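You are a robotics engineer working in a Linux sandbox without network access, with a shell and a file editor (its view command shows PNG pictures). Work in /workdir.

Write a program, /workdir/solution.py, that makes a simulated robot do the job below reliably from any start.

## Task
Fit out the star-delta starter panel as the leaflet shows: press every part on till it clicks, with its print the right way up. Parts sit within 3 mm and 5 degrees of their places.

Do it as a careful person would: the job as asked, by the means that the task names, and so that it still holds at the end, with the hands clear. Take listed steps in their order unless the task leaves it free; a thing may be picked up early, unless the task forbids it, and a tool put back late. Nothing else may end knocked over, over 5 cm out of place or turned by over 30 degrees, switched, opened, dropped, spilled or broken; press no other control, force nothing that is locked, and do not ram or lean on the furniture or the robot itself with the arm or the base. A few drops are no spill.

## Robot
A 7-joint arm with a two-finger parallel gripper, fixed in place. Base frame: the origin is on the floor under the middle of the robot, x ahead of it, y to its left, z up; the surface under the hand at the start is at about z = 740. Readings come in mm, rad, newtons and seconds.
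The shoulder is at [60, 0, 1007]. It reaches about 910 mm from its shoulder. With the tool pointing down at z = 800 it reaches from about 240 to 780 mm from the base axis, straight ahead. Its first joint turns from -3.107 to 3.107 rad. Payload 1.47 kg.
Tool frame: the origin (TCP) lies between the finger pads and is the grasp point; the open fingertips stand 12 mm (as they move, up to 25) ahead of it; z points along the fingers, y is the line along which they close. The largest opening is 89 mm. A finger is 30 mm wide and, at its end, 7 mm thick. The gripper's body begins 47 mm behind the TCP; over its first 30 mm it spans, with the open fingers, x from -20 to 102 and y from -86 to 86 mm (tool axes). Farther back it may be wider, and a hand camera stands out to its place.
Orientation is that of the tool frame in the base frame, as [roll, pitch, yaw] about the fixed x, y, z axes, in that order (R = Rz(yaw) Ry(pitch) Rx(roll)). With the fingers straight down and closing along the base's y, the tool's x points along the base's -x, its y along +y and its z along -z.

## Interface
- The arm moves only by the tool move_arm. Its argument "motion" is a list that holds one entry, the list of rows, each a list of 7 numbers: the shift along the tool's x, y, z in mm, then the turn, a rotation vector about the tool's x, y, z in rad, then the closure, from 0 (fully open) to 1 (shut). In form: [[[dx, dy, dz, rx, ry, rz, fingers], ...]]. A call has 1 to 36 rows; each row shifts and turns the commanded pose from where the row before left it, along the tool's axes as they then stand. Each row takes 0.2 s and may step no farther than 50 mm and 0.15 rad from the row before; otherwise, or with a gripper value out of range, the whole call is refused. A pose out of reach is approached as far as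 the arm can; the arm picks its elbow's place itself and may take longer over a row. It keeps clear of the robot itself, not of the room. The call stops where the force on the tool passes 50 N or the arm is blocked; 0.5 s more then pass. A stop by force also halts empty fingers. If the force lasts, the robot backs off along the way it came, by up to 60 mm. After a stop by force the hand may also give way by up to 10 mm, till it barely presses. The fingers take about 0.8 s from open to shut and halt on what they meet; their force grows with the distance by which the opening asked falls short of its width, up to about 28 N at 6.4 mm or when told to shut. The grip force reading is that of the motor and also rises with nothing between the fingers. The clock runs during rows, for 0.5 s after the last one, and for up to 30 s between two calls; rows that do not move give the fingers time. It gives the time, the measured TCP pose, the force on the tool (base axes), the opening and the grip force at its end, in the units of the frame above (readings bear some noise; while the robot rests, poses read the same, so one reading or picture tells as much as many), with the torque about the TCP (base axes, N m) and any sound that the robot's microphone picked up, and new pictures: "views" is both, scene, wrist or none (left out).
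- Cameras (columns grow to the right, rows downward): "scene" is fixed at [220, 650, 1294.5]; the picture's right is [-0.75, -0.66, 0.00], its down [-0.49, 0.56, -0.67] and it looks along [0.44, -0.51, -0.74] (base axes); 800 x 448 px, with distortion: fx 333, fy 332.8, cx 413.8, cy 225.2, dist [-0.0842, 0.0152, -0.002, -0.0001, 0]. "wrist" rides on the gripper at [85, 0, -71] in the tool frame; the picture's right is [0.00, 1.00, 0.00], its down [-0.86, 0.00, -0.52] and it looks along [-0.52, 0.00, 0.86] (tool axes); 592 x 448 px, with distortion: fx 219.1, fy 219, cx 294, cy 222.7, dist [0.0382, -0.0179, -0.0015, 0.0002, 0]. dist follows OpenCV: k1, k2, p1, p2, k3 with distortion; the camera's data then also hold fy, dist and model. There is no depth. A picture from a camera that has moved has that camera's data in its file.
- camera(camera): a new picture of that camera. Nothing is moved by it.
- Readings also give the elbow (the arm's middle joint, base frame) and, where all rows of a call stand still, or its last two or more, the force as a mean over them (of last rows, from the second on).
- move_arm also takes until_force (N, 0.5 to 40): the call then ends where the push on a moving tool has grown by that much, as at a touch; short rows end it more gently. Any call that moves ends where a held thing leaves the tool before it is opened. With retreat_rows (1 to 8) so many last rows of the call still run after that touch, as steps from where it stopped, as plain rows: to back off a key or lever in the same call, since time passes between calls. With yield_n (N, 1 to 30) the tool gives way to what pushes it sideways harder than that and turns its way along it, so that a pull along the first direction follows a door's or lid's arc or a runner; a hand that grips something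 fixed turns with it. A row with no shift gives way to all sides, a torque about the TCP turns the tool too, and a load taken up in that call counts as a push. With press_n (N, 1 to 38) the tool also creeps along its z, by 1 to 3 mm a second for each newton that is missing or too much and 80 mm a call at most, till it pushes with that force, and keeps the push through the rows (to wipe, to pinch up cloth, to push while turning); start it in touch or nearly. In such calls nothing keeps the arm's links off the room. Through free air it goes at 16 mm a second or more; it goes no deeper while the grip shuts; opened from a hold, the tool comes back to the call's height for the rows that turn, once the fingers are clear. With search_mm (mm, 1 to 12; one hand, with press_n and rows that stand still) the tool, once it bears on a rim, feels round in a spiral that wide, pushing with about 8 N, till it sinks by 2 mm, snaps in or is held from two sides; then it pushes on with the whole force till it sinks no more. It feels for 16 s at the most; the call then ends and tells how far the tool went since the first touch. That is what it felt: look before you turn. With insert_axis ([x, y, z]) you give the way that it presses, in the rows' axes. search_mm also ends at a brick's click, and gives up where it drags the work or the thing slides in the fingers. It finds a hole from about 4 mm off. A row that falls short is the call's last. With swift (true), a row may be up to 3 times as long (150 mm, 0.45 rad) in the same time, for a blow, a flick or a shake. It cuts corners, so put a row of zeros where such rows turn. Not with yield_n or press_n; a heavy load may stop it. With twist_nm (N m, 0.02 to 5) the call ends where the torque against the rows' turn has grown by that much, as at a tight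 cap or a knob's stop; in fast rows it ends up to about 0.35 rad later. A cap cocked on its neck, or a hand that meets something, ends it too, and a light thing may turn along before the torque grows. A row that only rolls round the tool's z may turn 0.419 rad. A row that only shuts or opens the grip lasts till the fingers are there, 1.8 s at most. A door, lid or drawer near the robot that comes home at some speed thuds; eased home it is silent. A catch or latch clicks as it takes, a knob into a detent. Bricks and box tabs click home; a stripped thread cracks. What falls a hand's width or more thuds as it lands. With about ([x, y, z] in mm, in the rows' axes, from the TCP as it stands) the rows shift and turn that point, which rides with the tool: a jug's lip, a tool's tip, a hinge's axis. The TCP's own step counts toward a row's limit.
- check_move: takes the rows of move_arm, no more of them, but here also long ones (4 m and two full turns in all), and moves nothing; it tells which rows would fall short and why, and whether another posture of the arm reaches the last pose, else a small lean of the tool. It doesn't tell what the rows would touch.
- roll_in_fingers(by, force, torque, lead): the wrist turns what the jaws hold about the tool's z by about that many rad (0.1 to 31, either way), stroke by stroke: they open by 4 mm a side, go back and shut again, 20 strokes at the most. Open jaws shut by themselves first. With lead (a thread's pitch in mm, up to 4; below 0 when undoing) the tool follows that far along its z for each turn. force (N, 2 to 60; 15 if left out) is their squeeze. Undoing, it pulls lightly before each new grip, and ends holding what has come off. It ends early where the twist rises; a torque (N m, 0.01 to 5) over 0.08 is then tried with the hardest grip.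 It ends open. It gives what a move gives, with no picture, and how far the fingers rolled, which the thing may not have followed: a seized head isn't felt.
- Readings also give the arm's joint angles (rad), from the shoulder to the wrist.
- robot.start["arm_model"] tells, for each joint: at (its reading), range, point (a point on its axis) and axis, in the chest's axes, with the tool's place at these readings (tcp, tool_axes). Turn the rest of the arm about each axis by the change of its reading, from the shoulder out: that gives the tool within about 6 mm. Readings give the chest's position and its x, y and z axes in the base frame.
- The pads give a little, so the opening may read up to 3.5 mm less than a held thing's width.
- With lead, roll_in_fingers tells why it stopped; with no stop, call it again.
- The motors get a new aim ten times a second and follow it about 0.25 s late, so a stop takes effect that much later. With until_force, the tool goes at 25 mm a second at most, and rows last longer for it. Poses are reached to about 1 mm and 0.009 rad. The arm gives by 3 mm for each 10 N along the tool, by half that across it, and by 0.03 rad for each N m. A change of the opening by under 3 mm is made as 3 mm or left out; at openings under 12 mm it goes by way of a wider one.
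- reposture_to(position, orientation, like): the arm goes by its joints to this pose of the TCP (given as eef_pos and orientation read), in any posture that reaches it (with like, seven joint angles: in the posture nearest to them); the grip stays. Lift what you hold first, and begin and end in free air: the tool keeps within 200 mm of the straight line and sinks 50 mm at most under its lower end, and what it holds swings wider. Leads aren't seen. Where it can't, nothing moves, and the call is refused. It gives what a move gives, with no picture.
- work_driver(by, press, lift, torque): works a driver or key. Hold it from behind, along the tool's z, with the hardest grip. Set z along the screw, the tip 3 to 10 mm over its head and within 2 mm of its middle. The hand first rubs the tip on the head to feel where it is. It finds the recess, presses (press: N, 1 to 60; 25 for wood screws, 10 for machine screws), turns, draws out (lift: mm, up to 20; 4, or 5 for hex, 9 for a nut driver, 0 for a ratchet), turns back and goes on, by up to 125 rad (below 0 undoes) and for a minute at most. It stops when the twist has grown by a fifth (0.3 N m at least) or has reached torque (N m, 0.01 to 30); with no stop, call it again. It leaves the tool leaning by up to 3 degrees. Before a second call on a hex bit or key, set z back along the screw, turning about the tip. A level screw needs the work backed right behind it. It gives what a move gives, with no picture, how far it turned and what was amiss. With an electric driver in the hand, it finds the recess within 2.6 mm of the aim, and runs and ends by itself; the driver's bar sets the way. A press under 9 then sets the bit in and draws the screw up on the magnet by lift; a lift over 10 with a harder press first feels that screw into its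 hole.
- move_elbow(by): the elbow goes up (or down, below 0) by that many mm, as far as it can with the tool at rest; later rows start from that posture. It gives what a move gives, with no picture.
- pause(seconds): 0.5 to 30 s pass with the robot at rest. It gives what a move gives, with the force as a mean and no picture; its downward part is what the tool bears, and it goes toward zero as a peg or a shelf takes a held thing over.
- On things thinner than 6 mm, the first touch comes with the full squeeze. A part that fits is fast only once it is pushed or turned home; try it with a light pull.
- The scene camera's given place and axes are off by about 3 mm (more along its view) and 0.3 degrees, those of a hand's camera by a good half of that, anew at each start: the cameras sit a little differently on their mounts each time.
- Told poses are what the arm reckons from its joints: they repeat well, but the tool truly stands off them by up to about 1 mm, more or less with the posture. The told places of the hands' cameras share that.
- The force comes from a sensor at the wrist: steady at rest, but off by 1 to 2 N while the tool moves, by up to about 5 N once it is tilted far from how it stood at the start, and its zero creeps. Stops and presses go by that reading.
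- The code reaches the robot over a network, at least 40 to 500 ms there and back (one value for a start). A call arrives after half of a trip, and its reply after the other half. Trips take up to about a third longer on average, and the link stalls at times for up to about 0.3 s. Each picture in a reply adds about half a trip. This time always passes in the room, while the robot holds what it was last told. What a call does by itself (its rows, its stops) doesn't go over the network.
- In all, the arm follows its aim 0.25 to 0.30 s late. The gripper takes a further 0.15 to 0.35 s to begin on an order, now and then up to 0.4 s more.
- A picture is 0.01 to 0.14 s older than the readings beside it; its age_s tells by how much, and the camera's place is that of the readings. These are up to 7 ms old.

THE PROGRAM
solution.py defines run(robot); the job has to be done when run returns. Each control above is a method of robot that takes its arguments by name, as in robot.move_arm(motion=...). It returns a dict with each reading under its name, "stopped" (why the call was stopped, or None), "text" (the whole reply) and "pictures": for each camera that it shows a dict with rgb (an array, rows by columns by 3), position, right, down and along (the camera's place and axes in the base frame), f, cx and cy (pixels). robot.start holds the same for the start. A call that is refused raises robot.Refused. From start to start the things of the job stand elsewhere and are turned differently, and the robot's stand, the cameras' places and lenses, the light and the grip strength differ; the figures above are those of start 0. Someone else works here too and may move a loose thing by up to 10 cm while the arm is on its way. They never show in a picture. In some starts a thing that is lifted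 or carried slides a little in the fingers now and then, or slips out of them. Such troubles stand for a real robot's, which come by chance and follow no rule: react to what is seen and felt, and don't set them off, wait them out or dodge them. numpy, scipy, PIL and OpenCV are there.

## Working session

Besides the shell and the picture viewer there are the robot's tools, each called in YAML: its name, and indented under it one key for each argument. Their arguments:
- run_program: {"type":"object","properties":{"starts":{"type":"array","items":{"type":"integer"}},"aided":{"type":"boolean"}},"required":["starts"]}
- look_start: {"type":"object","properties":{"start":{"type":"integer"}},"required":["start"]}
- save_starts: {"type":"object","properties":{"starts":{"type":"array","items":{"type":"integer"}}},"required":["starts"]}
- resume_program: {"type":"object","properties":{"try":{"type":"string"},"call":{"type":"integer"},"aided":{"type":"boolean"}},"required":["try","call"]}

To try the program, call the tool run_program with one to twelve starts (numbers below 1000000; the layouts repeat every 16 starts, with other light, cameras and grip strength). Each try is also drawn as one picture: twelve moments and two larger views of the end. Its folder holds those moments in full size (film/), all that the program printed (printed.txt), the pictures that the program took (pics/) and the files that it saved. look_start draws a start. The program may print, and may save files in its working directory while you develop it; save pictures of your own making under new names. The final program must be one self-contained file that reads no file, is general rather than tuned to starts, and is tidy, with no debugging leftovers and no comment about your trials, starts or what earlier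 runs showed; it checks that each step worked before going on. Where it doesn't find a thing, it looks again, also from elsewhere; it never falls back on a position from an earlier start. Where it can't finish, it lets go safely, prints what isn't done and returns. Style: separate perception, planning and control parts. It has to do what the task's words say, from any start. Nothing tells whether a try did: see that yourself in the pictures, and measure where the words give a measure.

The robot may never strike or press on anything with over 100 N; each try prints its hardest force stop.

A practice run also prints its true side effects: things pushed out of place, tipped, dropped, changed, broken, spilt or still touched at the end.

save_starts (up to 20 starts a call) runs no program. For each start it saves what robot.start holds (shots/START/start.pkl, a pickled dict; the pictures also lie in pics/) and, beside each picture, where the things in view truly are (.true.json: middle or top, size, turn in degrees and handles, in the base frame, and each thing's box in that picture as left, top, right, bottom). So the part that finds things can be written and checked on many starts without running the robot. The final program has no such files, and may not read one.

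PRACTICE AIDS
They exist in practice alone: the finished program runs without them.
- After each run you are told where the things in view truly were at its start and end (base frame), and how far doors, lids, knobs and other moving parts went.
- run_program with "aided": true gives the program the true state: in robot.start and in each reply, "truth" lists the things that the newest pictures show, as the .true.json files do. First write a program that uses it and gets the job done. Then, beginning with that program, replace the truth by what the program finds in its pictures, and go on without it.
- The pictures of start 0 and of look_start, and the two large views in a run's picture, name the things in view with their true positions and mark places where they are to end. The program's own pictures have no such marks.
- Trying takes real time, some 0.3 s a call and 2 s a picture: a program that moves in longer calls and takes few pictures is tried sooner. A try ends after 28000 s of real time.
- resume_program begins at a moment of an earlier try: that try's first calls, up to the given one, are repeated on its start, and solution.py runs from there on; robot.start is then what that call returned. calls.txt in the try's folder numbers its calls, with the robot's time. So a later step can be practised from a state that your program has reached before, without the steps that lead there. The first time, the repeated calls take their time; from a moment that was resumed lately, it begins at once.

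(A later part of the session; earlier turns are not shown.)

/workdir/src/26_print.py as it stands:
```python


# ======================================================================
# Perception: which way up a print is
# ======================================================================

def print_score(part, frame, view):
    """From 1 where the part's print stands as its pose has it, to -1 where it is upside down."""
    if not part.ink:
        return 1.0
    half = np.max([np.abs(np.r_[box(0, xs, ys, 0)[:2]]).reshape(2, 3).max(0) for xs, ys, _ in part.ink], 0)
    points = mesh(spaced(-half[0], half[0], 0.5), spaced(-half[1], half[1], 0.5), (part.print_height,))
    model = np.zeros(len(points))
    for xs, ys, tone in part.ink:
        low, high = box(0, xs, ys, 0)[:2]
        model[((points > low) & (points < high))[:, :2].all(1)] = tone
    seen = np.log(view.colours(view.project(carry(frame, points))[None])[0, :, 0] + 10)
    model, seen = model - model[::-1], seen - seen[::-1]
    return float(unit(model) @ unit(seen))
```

```bash
cd /workdir; grep -v "^#[0-9]* [0-9]*s     " runs/009_start0/log.txt | cut -c1-150 | grep -v -E "INSERT|SETDOWN" | head -150
```

```text
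#34 78s STOCK mount [ 1.34  0.6   3.49 -0.09  0.13 -0.03] panel [415.67  49.65 740.02   0.02  -0.03 -90.05] lost ['auxiliary block']
#34 78s TAKE yellow terminal block up[0. 0. 1.] w 58.0 axis 1 tilt 50 at [ 437. -163.  748.]
#35 90s REVIEW yellow terminal block d[-0.3  0.1  0. ] 0.3deg
#40 104s INHAND [ 0.67  0.17 -0.04  0.01 -0.   -0.02] share 0.84
#45 112s TAKE yellow terminal block MOUNT w 40.0 axis 1 tilt 0 at [ 424. -331.  767.]
#46 119s REVIEW yellow terminal block d[-0.2 -0.6  0. ] 0.0deg
#53 136s INHAND [ 1.37  0.11  0.06 -0.   -0.    0.  ] share 0.73
#53 136s HOST [-0.14 -0.34 -0.17  0.07  0.01  0.04]
#55 140s INHAND [ 0.47  0.15  0.08  0.01 -0.02 -0.  ] share 0.95
#55 140s HOST [-0.09 -0.35 -0.26  0.1   0.05  0.04]
#59 147s PRESSED True off [0.48 0.31 0.76]
#61 150s TAKE green terminal block up[0. 0. 1.] w 58.0 axis 1 tilt 50 at [ 284. -400.  748.]
#62 154s REVIEW green terminal block d[-0.3  0.2 -0. ] 0.5deg
#67 167s INHAND [ 0.99  0.29  0.09 -0.    0.    0.  ] share 0.57
#72 174s TAKE green terminal block MOUNT w 40.0 axis 1 tilt 0 at [ 283. -392.  767.]
#73 176s REVIEW green terminal block d[ 1.5 -3.7 -0. ] 0.7deg
#80 192s INHAND [-0.71 -0.18  0.06 -0.01 -0.02  0.01] share 0.97
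#80 192s HOST [ 0.14 -0.27 -0.11  0.07 -0.06 -0.04]
#82 196s INHAND [-0.16  0.02  0.08 -0.   -0.01 -0.  ] share 0.81
#82 196s HOST [ 0.   -0.03 -0.16  0.08 -0.03 -0.04]
#87 206s PRESSED True off [-0.3   0.19  0.75]
#89 209s TAKE red terminal block up[0. 0. 1.] w 58.0 axis 1 tilt 40 at [384. 289. 748.]
#92 214s REVIEW red terminal block d[-0.7  0.6 -0. ] 0.2deg
#97 228s INHAND [ 1.47  0.14 -0.9   0.    0.81  0.02] share 0.84
#102 235s TAKE red terminal block MOUNT w 40.0 axis 1 tilt 0 at [360. 353. 767.]
#103 238s REVIEW red terminal block d[ 0.  -0.7 -0. ] 0.1deg
#110 252s INHAND [ 0.6   0.16  0.34  0.01  0.66 -0.01] share 1.00
#110 252s HOST [ 0.22 -0.05 -0.03  0.09  0.05  0.02]
#112 256s INHAND [-0.14  0.14  0.02  0.01 -0.01 -0.  ] share 0.79
#112 256s HOST [-0.38 -0.25 -0.2   0.08  0.08  0.  ]
#116 264s PRESSED True off [0.36 0.09 0.59]
#118 267s TAKE blue terminal block up[-1. -0. -0.] w 58.0 axis 1 tilt 0 at [ 649. -213.  748.]
#119 273s REVIEW blue terminal block d[-0.8  0.4 -0. ] 0.0deg overload relay d[ 4.2  1.9 -0. ] 0.1deg
#126 290s INHAND [ 0.67  0.48 -1.    0.01 -0.8   0.03] share 0.96
#131 298s TAKE blue terminal block up[0. 0. 1.] w 58.0 axis 1 tilt 30 at [ 625. -230.  748.]
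#132 300s REVIEW blue terminal block d[-1.  -0.8 -0. ] 0.5deg
#139 317s INHAND [-1.07  0.13 -0.05  0.01 -0.02 -0.01] share 0.98
#144 324s TAKE blue terminal block MOUNT w 40.0 axis 1 tilt 0 at [ 685. -169.  767.]
#147 334s REVIEW blue terminal block d[-0.4  0.3 -0. ] 0.5deg
#154 352s INHAND [-0.96 -0.19  0.04 -0.01 -0.    0.01] share 0.96
#154 352s HOST [ 0.01 -0.11 -0.53  0.07 -0.02  0.  ]
#156 356s INHAND [-0.25 -0.11  0.09 -0.   -0.01  0.  ] share 0.77
#156 356s HOST [-0.2   0.1  -0.35  0.04 -0.01 -0.02]
#160 363s PRESSED True off [-0.56 -0.08  0.96]
#162 367s TAKE left end stop up[0. 0. 1.] w 36.0 axis 1 tilt 40 at [343. 490. 746.]
#165 375s REVIEW left end stop d[-1.3  0.1 -0. ] 0.1deg
#172 392s INHAND [ 0.22 -0.    0.   -0.   -0.01  0.  ] share 1.00
#177 400s TAKE left end stop MOUNT w 36.0 axis 1 tilt 0 at [340. 494. 761.]
#178 403s REVIEW left end stop d[-0.2 -1.2 -0. ] 0.0deg
#185 417s INHAND [ 0.4   0.04  0.03 -0.   -0.01  0.  ] share 0.96
#185 417s HOST [-0.31 -0.5  -0.28  0.09  0.08  0.  ]
#187 422s INHAND [ 0.21 -0.04  0.02  0.   -0.    0.  ] share 0.65
#187 422s HOST [-0.09 -0.46 -0.19  0.03  0.06  0.03]
#190 427s PRESSED True off [0.75 0.48 1.11]
#192 430s TAKE right end stop up[-1. -0. -0.] w 36.5 axis 2 tilt 30 at [ 269. -172.  746.]
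#195 436s REVIEW right end stop d[ 0.2 -0.6 -0. ] 1.5deg
#202 454s INHAND [-1.54  0.13 -0.05 -0.    0.    0.  ] share 0.98
#207 462s TAKE right end stop up[0. 0. 1.] w 36.0 axis 1 tilt 40 at [ 283. -292.  746.]
#208 466s REVIEW right end stop d[-0.6 -1.4 -0. ] 1.0deg
#213 479s INHAND [-0.38 -0.    0.   -0.    0.01  0.01] share 0.94
#218 486s TAKE right end stop MOUNT w 36.0 axis 1 tilt 0 at [ 283. -292.  761.]
#221 496s REVIEW right end stop d[ 0.8 -1.5 -0. ] 0.0deg
#227 513s INHAND [-0.55 -0.07 -0.04  0.    0.01 -0.01] share 0.98
#227 513s HOST [ 0.1   0.02 -0.31  0.02 -0.   -0.03]
#229 517s INHAND [ 0.07 -0.01 -0.18  0.   -2.27 -0.  ] share 0.67
#229 517s HOST [ 0.12 -0.09 -0.24  0.05 -0.01 -0.03]
#235 528s PRESSED True off [-0.12  0.23  0.83]
#237 531s TAKE three-pole breaker up[0. 0. 1.] w 80.0 axis 1 tilt 40 at [504. 314. 767.]
#238 538s REVIEW three-pole breaker d[-0.1  0.2 -0. ] 0.2deg
#244 555s INHAND [ 0.09 -0.06  0.02 -0.01 -0.01  0.03] share 0.73
#249 563s TAKE three-pole breaker MOUNT w 45.0 axis 1 tilt 0 at [481. 313. 778.]
#250 569s REVIEW three-pole breaker d[ 2.  -0.6 -0. ] 0.6deg
#250 569s INK three-pole breaker 0.9
#255 581s INHAND [-0.7  -0.23  0.24 -0.02  0.01  0.05] share 0.92
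#255 581s INK three-pole breaker 0.78
#255 581s HOST [-0.24 -0.52 -0.39  0.04 -0.03 -0.05]
#257 585s INHAND [-0.06 -0.05  0.21 -0.03  0.01  0.06] share 0.89
#257 585s INK three-pole breaker 0.81
#257 585s HOST [ 0.32 -0.34 -0.15  0.08 -0.07 -0.03]
#261 592s PRESSED True off [-0.97 -0.56  0.33]
#263 596s TAKE control breaker MOUNT w 45.0 axis 1 tilt 0 at [479. 406. 778.]
#264 602s REVIEW control breaker d[-0.5 -0.  -0. ] 0.6deg
#264 602s INK control breaker 0.83
#269 613s INHAND [ 0.04  0.31  0.1  -0.    0.   -0.02] share 0.91
#269 613s INK control breaker 0.75
#269 613s HOST [-0.43 -0.36 -0.35  0.05  0.06  0.03]
#271 617s INHAND [-0.21  0.23  0.11  0.   -0.05  0.  ] share 0.83
#271 617s INK control breaker 0.78
#271 617s HOST [-0.3  -0.82 -0.15  0.04  0.02  0.03]
#275 624s PRESSED True off [0.3  0.16 0.46]
#277 627s TAKE timer base MOUNT w 36.0 axis 1 tilt 0 at [571. 227. 754.]
#278 629s REVIEW timer base d[-0.4 -1.  -0. ] 0.2deg
#278 629s INK timer base 0.78
#283 640s INHAND [-0.98  0.22 -0.24  0.01  0.76 -0.01] share 0.75
#283 640s INK timer base 0.58
#283 640s HOST [-0.26 -0.46  0.17  0.04  0.06  0.01]
#285 644s INHAND [ 0.54  0.28  0.83  0.01 -1.2   0.  ] share 0.99
#285 644s INK timer base 0.67
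#285 644s HOST [-0.3  -0.63 -0.17  0.02  0.05  0.03]
#289 651s PRESSED True off [ 0.74 -0.1   0.38]
#291 655s TAKE main contactor up[0. 0. 1.] w 75.0 axis 1 tilt 40 at [274. 253. 767.]
#292 662s REVIEW main contactor d[-0.1 -0.2 -0. ] 0.3deg
#297 675s INHAND [-6.52  0.02  3.91 -0.    8.31  0.01] share 0.56
#302 683s TAKE main contactor MOUNT w 42.0 axis 1 tilt 0 at [360. 313. 783.]
#303 686s REVIEW main contactor d[-0.6 -0.  -0. ] 0.2deg
#303 686s INK main contactor -0.05
#308 695s PRINT the fingers missed the main contactor
#308 695s TAKE main contactor MOUNT w 42.0 axis 1 tilt 0 at [360. 313. 783.]
#309 702s REVIEW main contactor GONE
#309 702s PRINT something has been moved
#314 717s FIND [('main contactor', ([286.0, 391.0, 783.0], [-0.0, 0.0, 1.0])), ('auxiliary block', ([232.0, 67.0, 756.0], [-0.0, 0.0, 1.0]))]
#314 717s TAKE main contactor MOUNT w 42.0 axis 1 tilt 0 at [286. 391. 783.]
#315 720s REVIEW main contactor d[-0.2  0.1 -0. ] 0.9deg
#315 720s INK main contactor 0.1
#321 737s INHAND [ 1.6   0.55  0.9  -0.01 -0.4   0.06] share 1.00
#321 737s INK main contactor 0.1
#321 737s HOST [-0.21 -0.39 -0.21  0.03 -0.    0.05]
#323 741s INHAND [0.27 0.37 0.04 0.03 0.   0.06] share 0.98
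#323 741s INK main contactor 0.09
#323 741s HOST [-0.15 -0.76 -0.2   0.03  0.01  0.04]
#328 750s PRESSED True off [ 0.44 -0.42 -0.17]
#330 754s TAKE delta contactor up[0. 0. 1.] w 75.0 axis 1 tilt 40 at [435. 589. 762.]
#333 762s REVIEW delta contactor d[-0.4 -0.1  0. ] 0.1deg
#338 776s INHAND [ 0.9  -0.14 -0.19 -0.    0.02  0.02] share 0.82
#343 784s TAKE delta contactor MOUNT w 42.0 axis 1 tilt 0 at [380. 373. 780.]
#346 793s REVIEW delta contactor d[ 2.1  0.4 -0. ] 0.2deg
#346 793s INK delta contactor -0.28
#351 804s INHAND [-0.96 -0.25  1.88  0.   -0.27  0.04] share 0.97
#351 804s INK delta contactor 0.19
#351 804s HOST [-0.34 -0.27  0.19  0.03 -0.02 -0.03]
#353 808s INHAND [-0.13 -0.11 -0.11  0.01 -0.02  0.01] share 0.69
#353 808s INK delta contactor 0.18
#353 808s HOST [-0.19 -0.55  0.08  0.06 -0.01  0.04]
#358 818s PRESSED True off [-0.21  0.03 -1.51]
#360 822s TAKE star contactor MOUNT w 42.0 axis 1 tilt 0 at [ 404. -248.  780.]
#363 830s REVIEW star contactor d[ 0.5  0.1 -0. ] 0.1deg
#363 830s INK star contactor -0.37
#370 844s INHAND [-0.61  0.6   0.95 -0.01 -0.38  0.04] share 0.95
#370 844s INK star contactor 0.08
#370 844s HOST [ 0.09 -0.16 -0.1   0.06  0.01 -0.08]
#372 848s INHAND [ 0.46  0.09 -0.11  0.01  0.02  0.03] share 0.96
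#372 848s INK star contactor 0.15
#372 848s HOST [ 0.14 -0.54 -0.04  0.07  0.03 -0.03]
#376 855s PRESSED True off [ 0.29 -0.06 -0.36]
#378 858s TAKE overload relay MOUNT w 40.0 axis 1 tilt 0 at [ 501. -252.  774.]
#381 863s REVIEW overload relay d[0.1 0.4 0. ] 0.2deg
#381 863s INK overload relay -0.52
#386 874s INHAND [0.16 0.49 0.68 0.02 0.55 0.02] share 0.82
#386 874s INK overload relay 0.57
#386 874s HOST [ 0.37 -0.11 -0.09  0.02  0.01 -0.01]
```

```bash
cd /workdir && grep -n "" runs/009_start5/log.txt | sed -n '1,$p' | cut -d: -f2- | cut -c1-190 | awk '/TAKE red/{f=1} f' | head -50; grep -E "STOCK|END" runs/009_start5/log.txt
```

```text
#94 196s TAKE red terminal block up[0. 0. 1.] w 58.0 axis 1 tilt 40 at [683. -11. 748.]
#95 200s     move 17  [683.3, -12.2, 840.0] F [-0.2, 0.0, -0.1] g 70.0
#95 200s REVIEW red terminal block d[-0.1 -0.8 -0. ] 0.0deg
#96 201s     move 1  [682.9, -13.3, 825.9] F [-0.1, 0.1, 0.1] g 70.0
#97 204s     move 14 {'until_force': 8} [683.0, -13.1, 763.7] F [-1.3, -0.1, 5.0] g 70.4
#98 206s     move 1  [683.8, -13.4, 766.0] F [-0.8, 1.0, 7.6] g 58.0
#99 208s     move 2  [682.5, -13.1, 800.7] F [-0.2, 0.0, -0.4] g 58.0
#99 208s SETDOWN red terminal block
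#100 215s     move 34  [672.5, -66.9, 805.0] F [0.1, -0.4, -0.6] g 58.0
#101 217s     repo 0  [672.1, -66.1, 813.8] F [-0.3, -0.1, -0.6] g 58.0
#102 218s     move 1  [672.0, -66.4, 813.4] F [-0.2, -0.1, -0.6] g 58.0
#102 218s INHAND [ 2.62 -0.02 -5.62 -0.    6.07  0.01] share 0.62
#103 219s     move 1  [672.3, -65.2, 787.5] F [0.2, -0.1, -1.0] g 58.0
#104 220s     move 5 {'until_force': 5} [672.7, -65.4, 769.6] F [-0.2, -0.3, 2.0] g 58.0
#105 222s     move 8 {'until_force': 2.5} [672.7, -65.5, 769.7] F [0.2, 0.0, 1.2] g 58.0 stopped in row 2: the force on the tool changed by as much as was asked; the commanded pose now lies 
#106 223s     move 2  [671.7, -65.3, 829.1] F [0.0, 0.1, -1.0] g 58.0
#106 223s PRINT something is under the red terminal block
#106 223s SETDOWN red terminal block
#106 223s PRINT no room for the red terminal block
#106 223s SETDOWN red terminal block
#106 223s PRINT no room for the red terminal block
#106 223s SETDOWN red terminal block
#106 223s PRINT no room for the red terminal block
#106 223s SETDOWN red terminal block
#106 223s PRINT no room for the red terminal block
#106 223s SETDOWN red terminal block
#106 223s PRINT no room for the red terminal block
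#106 223s SETDOWN red terminal block
#106 223s PRINT no room for the red terminal block
#106 223s SETDOWN red terminal block
#106 223s PRINT no room for the red terminal block
#106 223s SETDOWN red terminal block
#106 223s PRINT no room for the red terminal block
#106 223s SETDOWN red terminal block
#106 223s PRINT no room for the red terminal block
#106 223s SETDOWN red terminal block
#106 223s PRINT no room for the red terminal block
#106 223s SETDOWN red terminal block
#106 223s PRINT no room for the red terminal block
#106 223s SETDOWN red terminal block
#106 223s PRINT no room for the red terminal block
#106 223s SETDOWN red terminal block
#106 223s PRINT no room for the red terminal block
#106 223s SETDOWN red terminal block
#106 223s PRINT no room for the red terminal block
#106 223s SETDOWN red terminal block
#106 223s PRINT no room for the red terminal block
#106 223s SETDOWN red terminal block
#106 223s PRINT no room for the red terminal block
#106 223s SETDOWN red terminal block
#36 72s STOCK mount [ 1.8  -0.02 -0.15 -0.1   0.08 -0.01] panel [ 330.2  -328.4   740.     -0.04    0.02 -134.85] lost []
#134 284s END real 214 cpu 22
```

```bash
cd /workdir && awk '/^#(30[3-8]|29[3-7]) /' runs/009_start0/log.txt | cut -c1-220; echo ...; awk '/TAKE relay base/{f=1} f' runs/009_start0/log.txt | cut -c1-170 | grep -v "REVIEW\|INSERT\|HOST" | head -130 | awk '!/move [0-9]+  \[/ || /stopped|heard/'
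```

```text
#293 663s     move 1  [273.1, 255.9, 833.3] F [-0.1, 0.4, 0.5] g 87.1 stops so far: 1, the hardest at 82 N
#294 667s     move 14 {'until_force': 8} [273.2, 256.7, 768.6] F [0.1, 0.5, 0.4] g 87.1 stops so far: 1, the hardest at 82 N
#295 668s     move 1  [273.2, 256.6, 768.7] F [-0.2, 1.0, 1.5] g 75.2 stops so far: 1, the hardest at 82 N
#296 670s     move 2  [272.9, 256.0, 808.4] F [0.2, 0.3, -4.2] g 75.2 stops so far: 1, the hardest at 82 N
#296 670s SETDOWN main contactor
#297 675s     move 24  [352.4, 316.4, 823.7] F [0.1, 0.3, -4.1] g 74.8 stops so far: 1, the hardest at 82 N
#297 675s INHAND [-6.52  0.02  3.91 -0.    8.31  0.01] share 0.56
#303 686s     move 10  [360.0, 312.0, 903.3] F [0.1, 0.4, 0.3] g 53.7 stops so far: 1, the hardest at 82 N
#303 686s REVIEW main contactor d[-0.6 -0.  -0. ] 0.2deg
#303 686s INK main contactor -0.05
#304 686s     move 1  [359.9, 312.6, 883.4] F [0.1, 0.3, 0.4] g 53.7 stops so far: 1, the hardest at 82 N
#305 690s     move 14 {'until_force': 8} [360.3, 312.6, 818.6] F [0.0, 0.4, 0.3] g 53.7 stops so far: 1, the hardest at 82 N
#306 692s     move 1  [360.4, 312.6, 818.8] F [0.0, 0.5, 0.2] g 0.0 stops so far: 1, the hardest at 82 N
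#307 694s     move 1  [360.4, 312.6, 818.7] F [0.1, 0.4, 0.3] g 53.7 stops so far: 1, the hardest at 82 N
#308 695s     move 3  [360.5, 312.3, 903.7] F [0.2, 0.6, 0.1] g 53.7 stops so far: 1, the hardest at 82 N
#308 695s PRINT the fingers missed the main contactor
#308 695s TAKE main contactor MOUNT w 42.0 axis 1 tilt 0 at [360. 313. 783.]
...
#394 889s TAKE relay base MOUNT w 36.0 axis 1 tilt 0 at [ 566. -391.  754.]
#395 892s INK relay base 0.83
#397 897s     move 14 {'until_force': 8} [565.6, -390.3, 783.7] F [-0.3, 1.0, 1.4] g 48.4 stops so far: 1, the hardest at 82 N stopped in row 14: the force on the tool ch
#400 904s INHAND [ 0.4   0.03  0.05 -0.    0.   -0.  ] share 0.91
#400 904s INK relay base 0.79
#402 908s     move 11 {'until_force': 6} [353.3, -80.9, 809.2] F [0.2, 0.6, -0.4] g 36.1 stops so far: 1, the hardest at 82 N
#402 908s INHAND [0.08 0.09 0.01 0.   0.   0.  ] share 0.48
#402 908s INK relay base 0.78
#404 912s     move 8 {'until_force': 4} [353.9, -81.1, 794.0] F [0.0, 0.7, 0.4] g 36.1 stops so far: 1, the hardest at 82 N stopped in row 7: the force on the tool change
#405 914s     move 6 {'press_n': 14} [354.1, -81.2, 793.8] F [-4.4, 1.9, 11.8] g 36.1 stops so far: 1, the hardest at 82 N
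#406 916s     move 6 {'press_n': 26} [353.7, -80.6, 792.9] F [-13.2, 5.7, 29.1] g 36.1 heard: snap stops so far: 1, the hardest at 82 N
#406 916s PRESSED True off [-0.55  0.21  0.47]
#408 919s TAKE plug-in relay up[0. 0. 1.] w 28.0 axis 1 tilt 30 at [ 590. -142.  752.]
#412 934s     move 14 {'until_force': 8} [581.4, -140.2, 768.9] F [-2.1, 0.7, 4.7] g 39.6 stops so far: 1, the hardest at 82 N
#414 936s SETDOWN plug-in relay
#417 948s     repo 0  [597.0, -208.4, 814.8] F [0.2, 0.3, -0.5] g 27.9 stops so far: 1, the hardest at 82 N
#418 950s INHAND [ 0.6  -0.02 -1.26 -0.   -3.4  -0.  ] share 0.63
#420 952s     move 5 {'until_force': 5} [596.7, -207.9, 774.5] F [0.0, 0.5, -0.2] g 27.9 stops so far: 1, the hardest at 82 N
#421 954s     move 8 {'until_force': 2.5} [596.5, -207.8, 768.7] F [0.2, 0.3, 0.6] g 27.9 stops so far: 1, the hardest at 82 N stopped in row 7: the force on the tool cha
#423 957s TAKE plug-in relay MOUNT w 28.0 axis 1 tilt 0 at [ 604. -190.  761.]
#424 960s INK plug-in relay 1.0
#426 965s     move 14 {'until_force': 8} [603.8, -190.2, 781.3] F [0.2, 0.6, 0.0] g 40.0 stops so far: 1, the hardest at 82 N
#429 973s INHAND [-9.99  0.1   7.41  0.   19.97 -0.  ] share 0.59
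#429 973s INK plug-in relay 1.0
#430 975s SETDOWN plug-in relay
#431 978s INHAND [ 1.19 -0.09 -0.45 -0.   -0.84  0.01] share 0.72
#433 980s     move 5 {'until_force': 5} [370.8, -218.4, 790.6] F [-0.1, 0.7, -0.4] g 27.9 stops so far: 1, the hardest at 82 N
#434 983s     move 8 {'until_force': 2.5} [370.9, -218.5, 781.5] F [-0.1, 0.5, -0.4] g 27.9 stops so far: 1, the hardest at 82 N
#436 985s TAKE plug-in relay MOUNT w 28.0 axis 1 tilt 0 at [ 363. -211.  761.]
#437 987s INK plug-in relay 1.0
#437 987s PRINT the plug-in relay lies otherwise than it seemed
#437 987s TAKE plug-in relay MOUNT w 28.0 axis 1 tilt 0 at [ 392. -241.  761.]
#438 988s INK plug-in relay 1.0
#440 993s     move 14 {'until_force': 8} [391.9, -240.4, 781.6] F [-0.1, 0.6, 0.0] g 40.0 stops so far: 1, the hardest at 82 N
#443 998s INHAND [-12.39  -0.02   8.68   0.     6.86  -0.  ] share 0.67
#443 998s INK plug-in relay 1.0
#444 1000s SETDOWN plug-in relay
#446 1004s     repo 0  [372.6, -220.4, 834.0] F [0.1, 0.5, -0.5] g 27.9 stops so far: 1, the hardest at 82 N
#447 1005s INHAND [-0.14  0.08 -0.01  0.    0.    0.  ] share 0.54
#449 1008s     move 5 {'until_force': 5} [372.6, -220.3, 794.1] F [0.1, 0.5, -0.4] g 27.9 stops so far: 1, the hardest at 82 N
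#450 1010s     move 8 {'until_force': 2.5} [372.9, -220.2, 784.6] F [0.1, 0.3, -0.3] g 27.9 stops so far: 1, the hardest at 82 N
#452 1012s TAKE plug-in relay MOUNT w 28.0 axis 1 tilt 0 at [ 363. -211.  761.]
#453 1014s INK plug-in relay 1.0
#453 1014s PRINT the plug-in relay lies otherwise than it seemed
#453 1014s TAKE plug-in relay MOUNT w 28.0 axis 1 tilt 0 at [ 372. -220.  761.]
#455 1017s     repo 0  [371.5, -219.6, 867.0] F [0.2, 0.4, 0.0] g 40.0 stops so far: 1, the hardest at 82 N
#456 1018s INK plug-in relay 1.0
#458 1022s     move 14 {'until_force': 8} [371.6, -219.8, 780.7] F [0.1, 0.5, 0.2] g 40.0 stops so far: 1, the hardest at 82 N
#461 1028s INHAND [ 0.53  0.02 -0.25  0.   -0.97 -0.01] share 0.49
#461 1028s INK plug-in relay 1.0
#463 1032s     move 11 {'until_force': 6} [353.1, -80.4, 826.6] F [0.2, 0.6, -0.2] g 27.9 stops so far: 1, the hardest at 82 N
#463 1032s INHAND [-3.59  0.01 -2.62  0.   -2.16 -0.  ] share 0.58
#463 1032s INK plug-in relay 1.0
#465 1034s     move 8 {'until_force': 4} [353.8, -82.9, 817.8] F [0.0, 0.5, 0.3] g 27.9 stops so far: 1, the hardest at 82 N stopped in row 3: the force on the tool chang
#466 1036s     move 6 {'press_n': 14} [354.5, -83.4, 817.4] F [-2.7, 1.6, 12.6] g 27.9 stops so far: 1, the hardest at 82 N
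#466 1036s PRESSED False off [ 0.15  1.05 10.2 ]
#469 1041s     move 11 {'until_force': 6} [352.1, -82.9, 819.0] F [0.0, 0.7, -0.3] g 27.9 stops so far: 1, the hardest at 82 N
#469 1041s INHAND [-12.7    0.01   9.1    0.    19.2    0.  ] share 0.57
#469 1041s INK plug-in relay 1.0
#471 1045s     move 8 {'until_force': 4} [353.3, -97.5, 817.2] F [-0.1, 0.4, 0.5] g 27.9 stops so far: 1, the hardest at 82 N stopped in row 5: the force on the tool chan
#472 1047s     move 6 {'press_n': 14} [353.8, -97.6, 817.1] F [-3.1, 0.9, 14.5] g 27.9 stops so far: 1, the hardest at 82 N
#473 1049s     move 6 {'press_n': 26} [354.0, -97.5, 817.2] F [-7.7, 0.1, 25.0] g 27.9 stops so far: 1, the hardest at 82 N
#474 1050s     move 6 {'press_n': 38} [354.1, -93.0, 808.9] F [-10.3, 5.2, 35.5] g 27.9 stops so far: 1, the hardest at 82 N
#475 1052s     move 6 {'press_n': 38} [354.0, -93.3, 805.0] F [-11.4, 1.8, 36.7] g 27.9 stops so far: 1, the hardest at 82 N
#475 1052s PRESSED False off [-4.57  0.84 -7.64]
#477 1055s SETDOWN plug-in relay
#478 1058s INHAND [-5.98  0.   -2.84  0.   23.89 -0.  ] share 0.41
#480 1062s     move 5 {'until_force': 5} [401.4, -217.0, 775.9] F [-0.1, 0.3, -0.3] g 27.9 stops so far: 1, the hardest at 82 N
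#481 1064s     move 8 {'until_force': 2.5} [401.6, -216.8, 769.1] F [-0.1, 0.6, 0.3] g 27.9 stops so far: 1, the hardest at 82 N stopped in row 7: the force on the tool c
#483 1066s TAKE plug-in relay MOUNT w 28.0 axis 1 tilt 0 at [ 383. -211.  761.]
```

View /workdir/runs/009_start0/film.png

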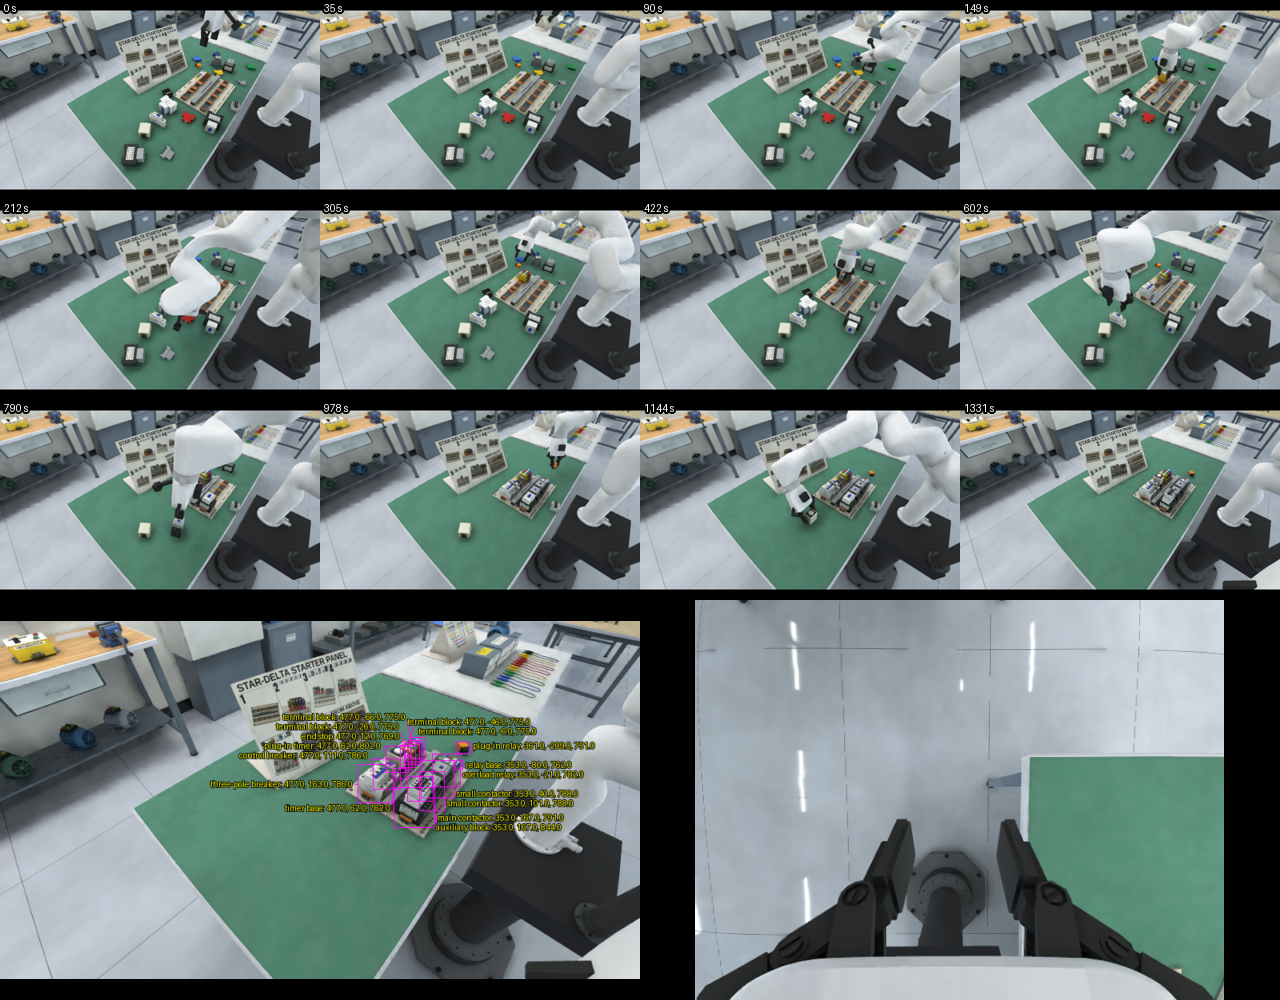

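```bash
cd /workdir && wc -l src/*.py && ls runs dev
```

```text
  121 src/00_head.py
  139 src/10_shapes.py
   80 src/12_models.py
   32 src/14_hand.py
   97 src/16_parts.py
  153 src/20_view.py
  174 src/22_match.py
  146 src/24_scene.py
   19 src/26_print.py
  105 src/28_state.py
   58 src/40_chain.py
   62 src/42_room.py
  106 src/44_grasps.py
  238 src/46_planner.py
   27 src/48_lookouts.py
   71 src/60_arm.py
  266 src/70_fitter.py
 1894 total
dev:
base.py
build.sh
c1.py
c2.py
cal0.py
cal1.py
d1.py
data.py
delta0.npy
dims.py
env.py
ex1.py
ex2.py
ex3.py
ex4.py
ex5.py
ex6.py
fake.py
fit0.pkl
fix.pkl
h1.py
kin0.py
ls_truth.py
m1.py
m2.py
m3.py
m4.py
p1.py
p2.py
p3.py
parts0.pkl
parts1.pkl
parts10.pkl
parts11.pkl
parts12.pkl
parts13.pkl
parts14.pkl
parts15.pkl
parts2.pkl
parts3.pkl
parts4.pkl
parts5.pkl
parts6.pkl
parts7.pkl
parts8.pkl
parts9.pkl
pl1.py
pl2.py
rect.py
st1.py
sub.py
t1.py
t2.py
t3.py
t4.py
tail.py
u.py
xcommon.py

runs:
002_start0
003_start0
004_start0
005_start0
005_start1
005_start2
005_start3
006_start0
007_start0
007_start1
007_start2
007_start3
007_start4
007_start5
007_start6
007_start7
008_start10
008_start11
008_start12
008_start13
008_start14
008_start15
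008_start8
008_start9
009_start0
009_start5
```

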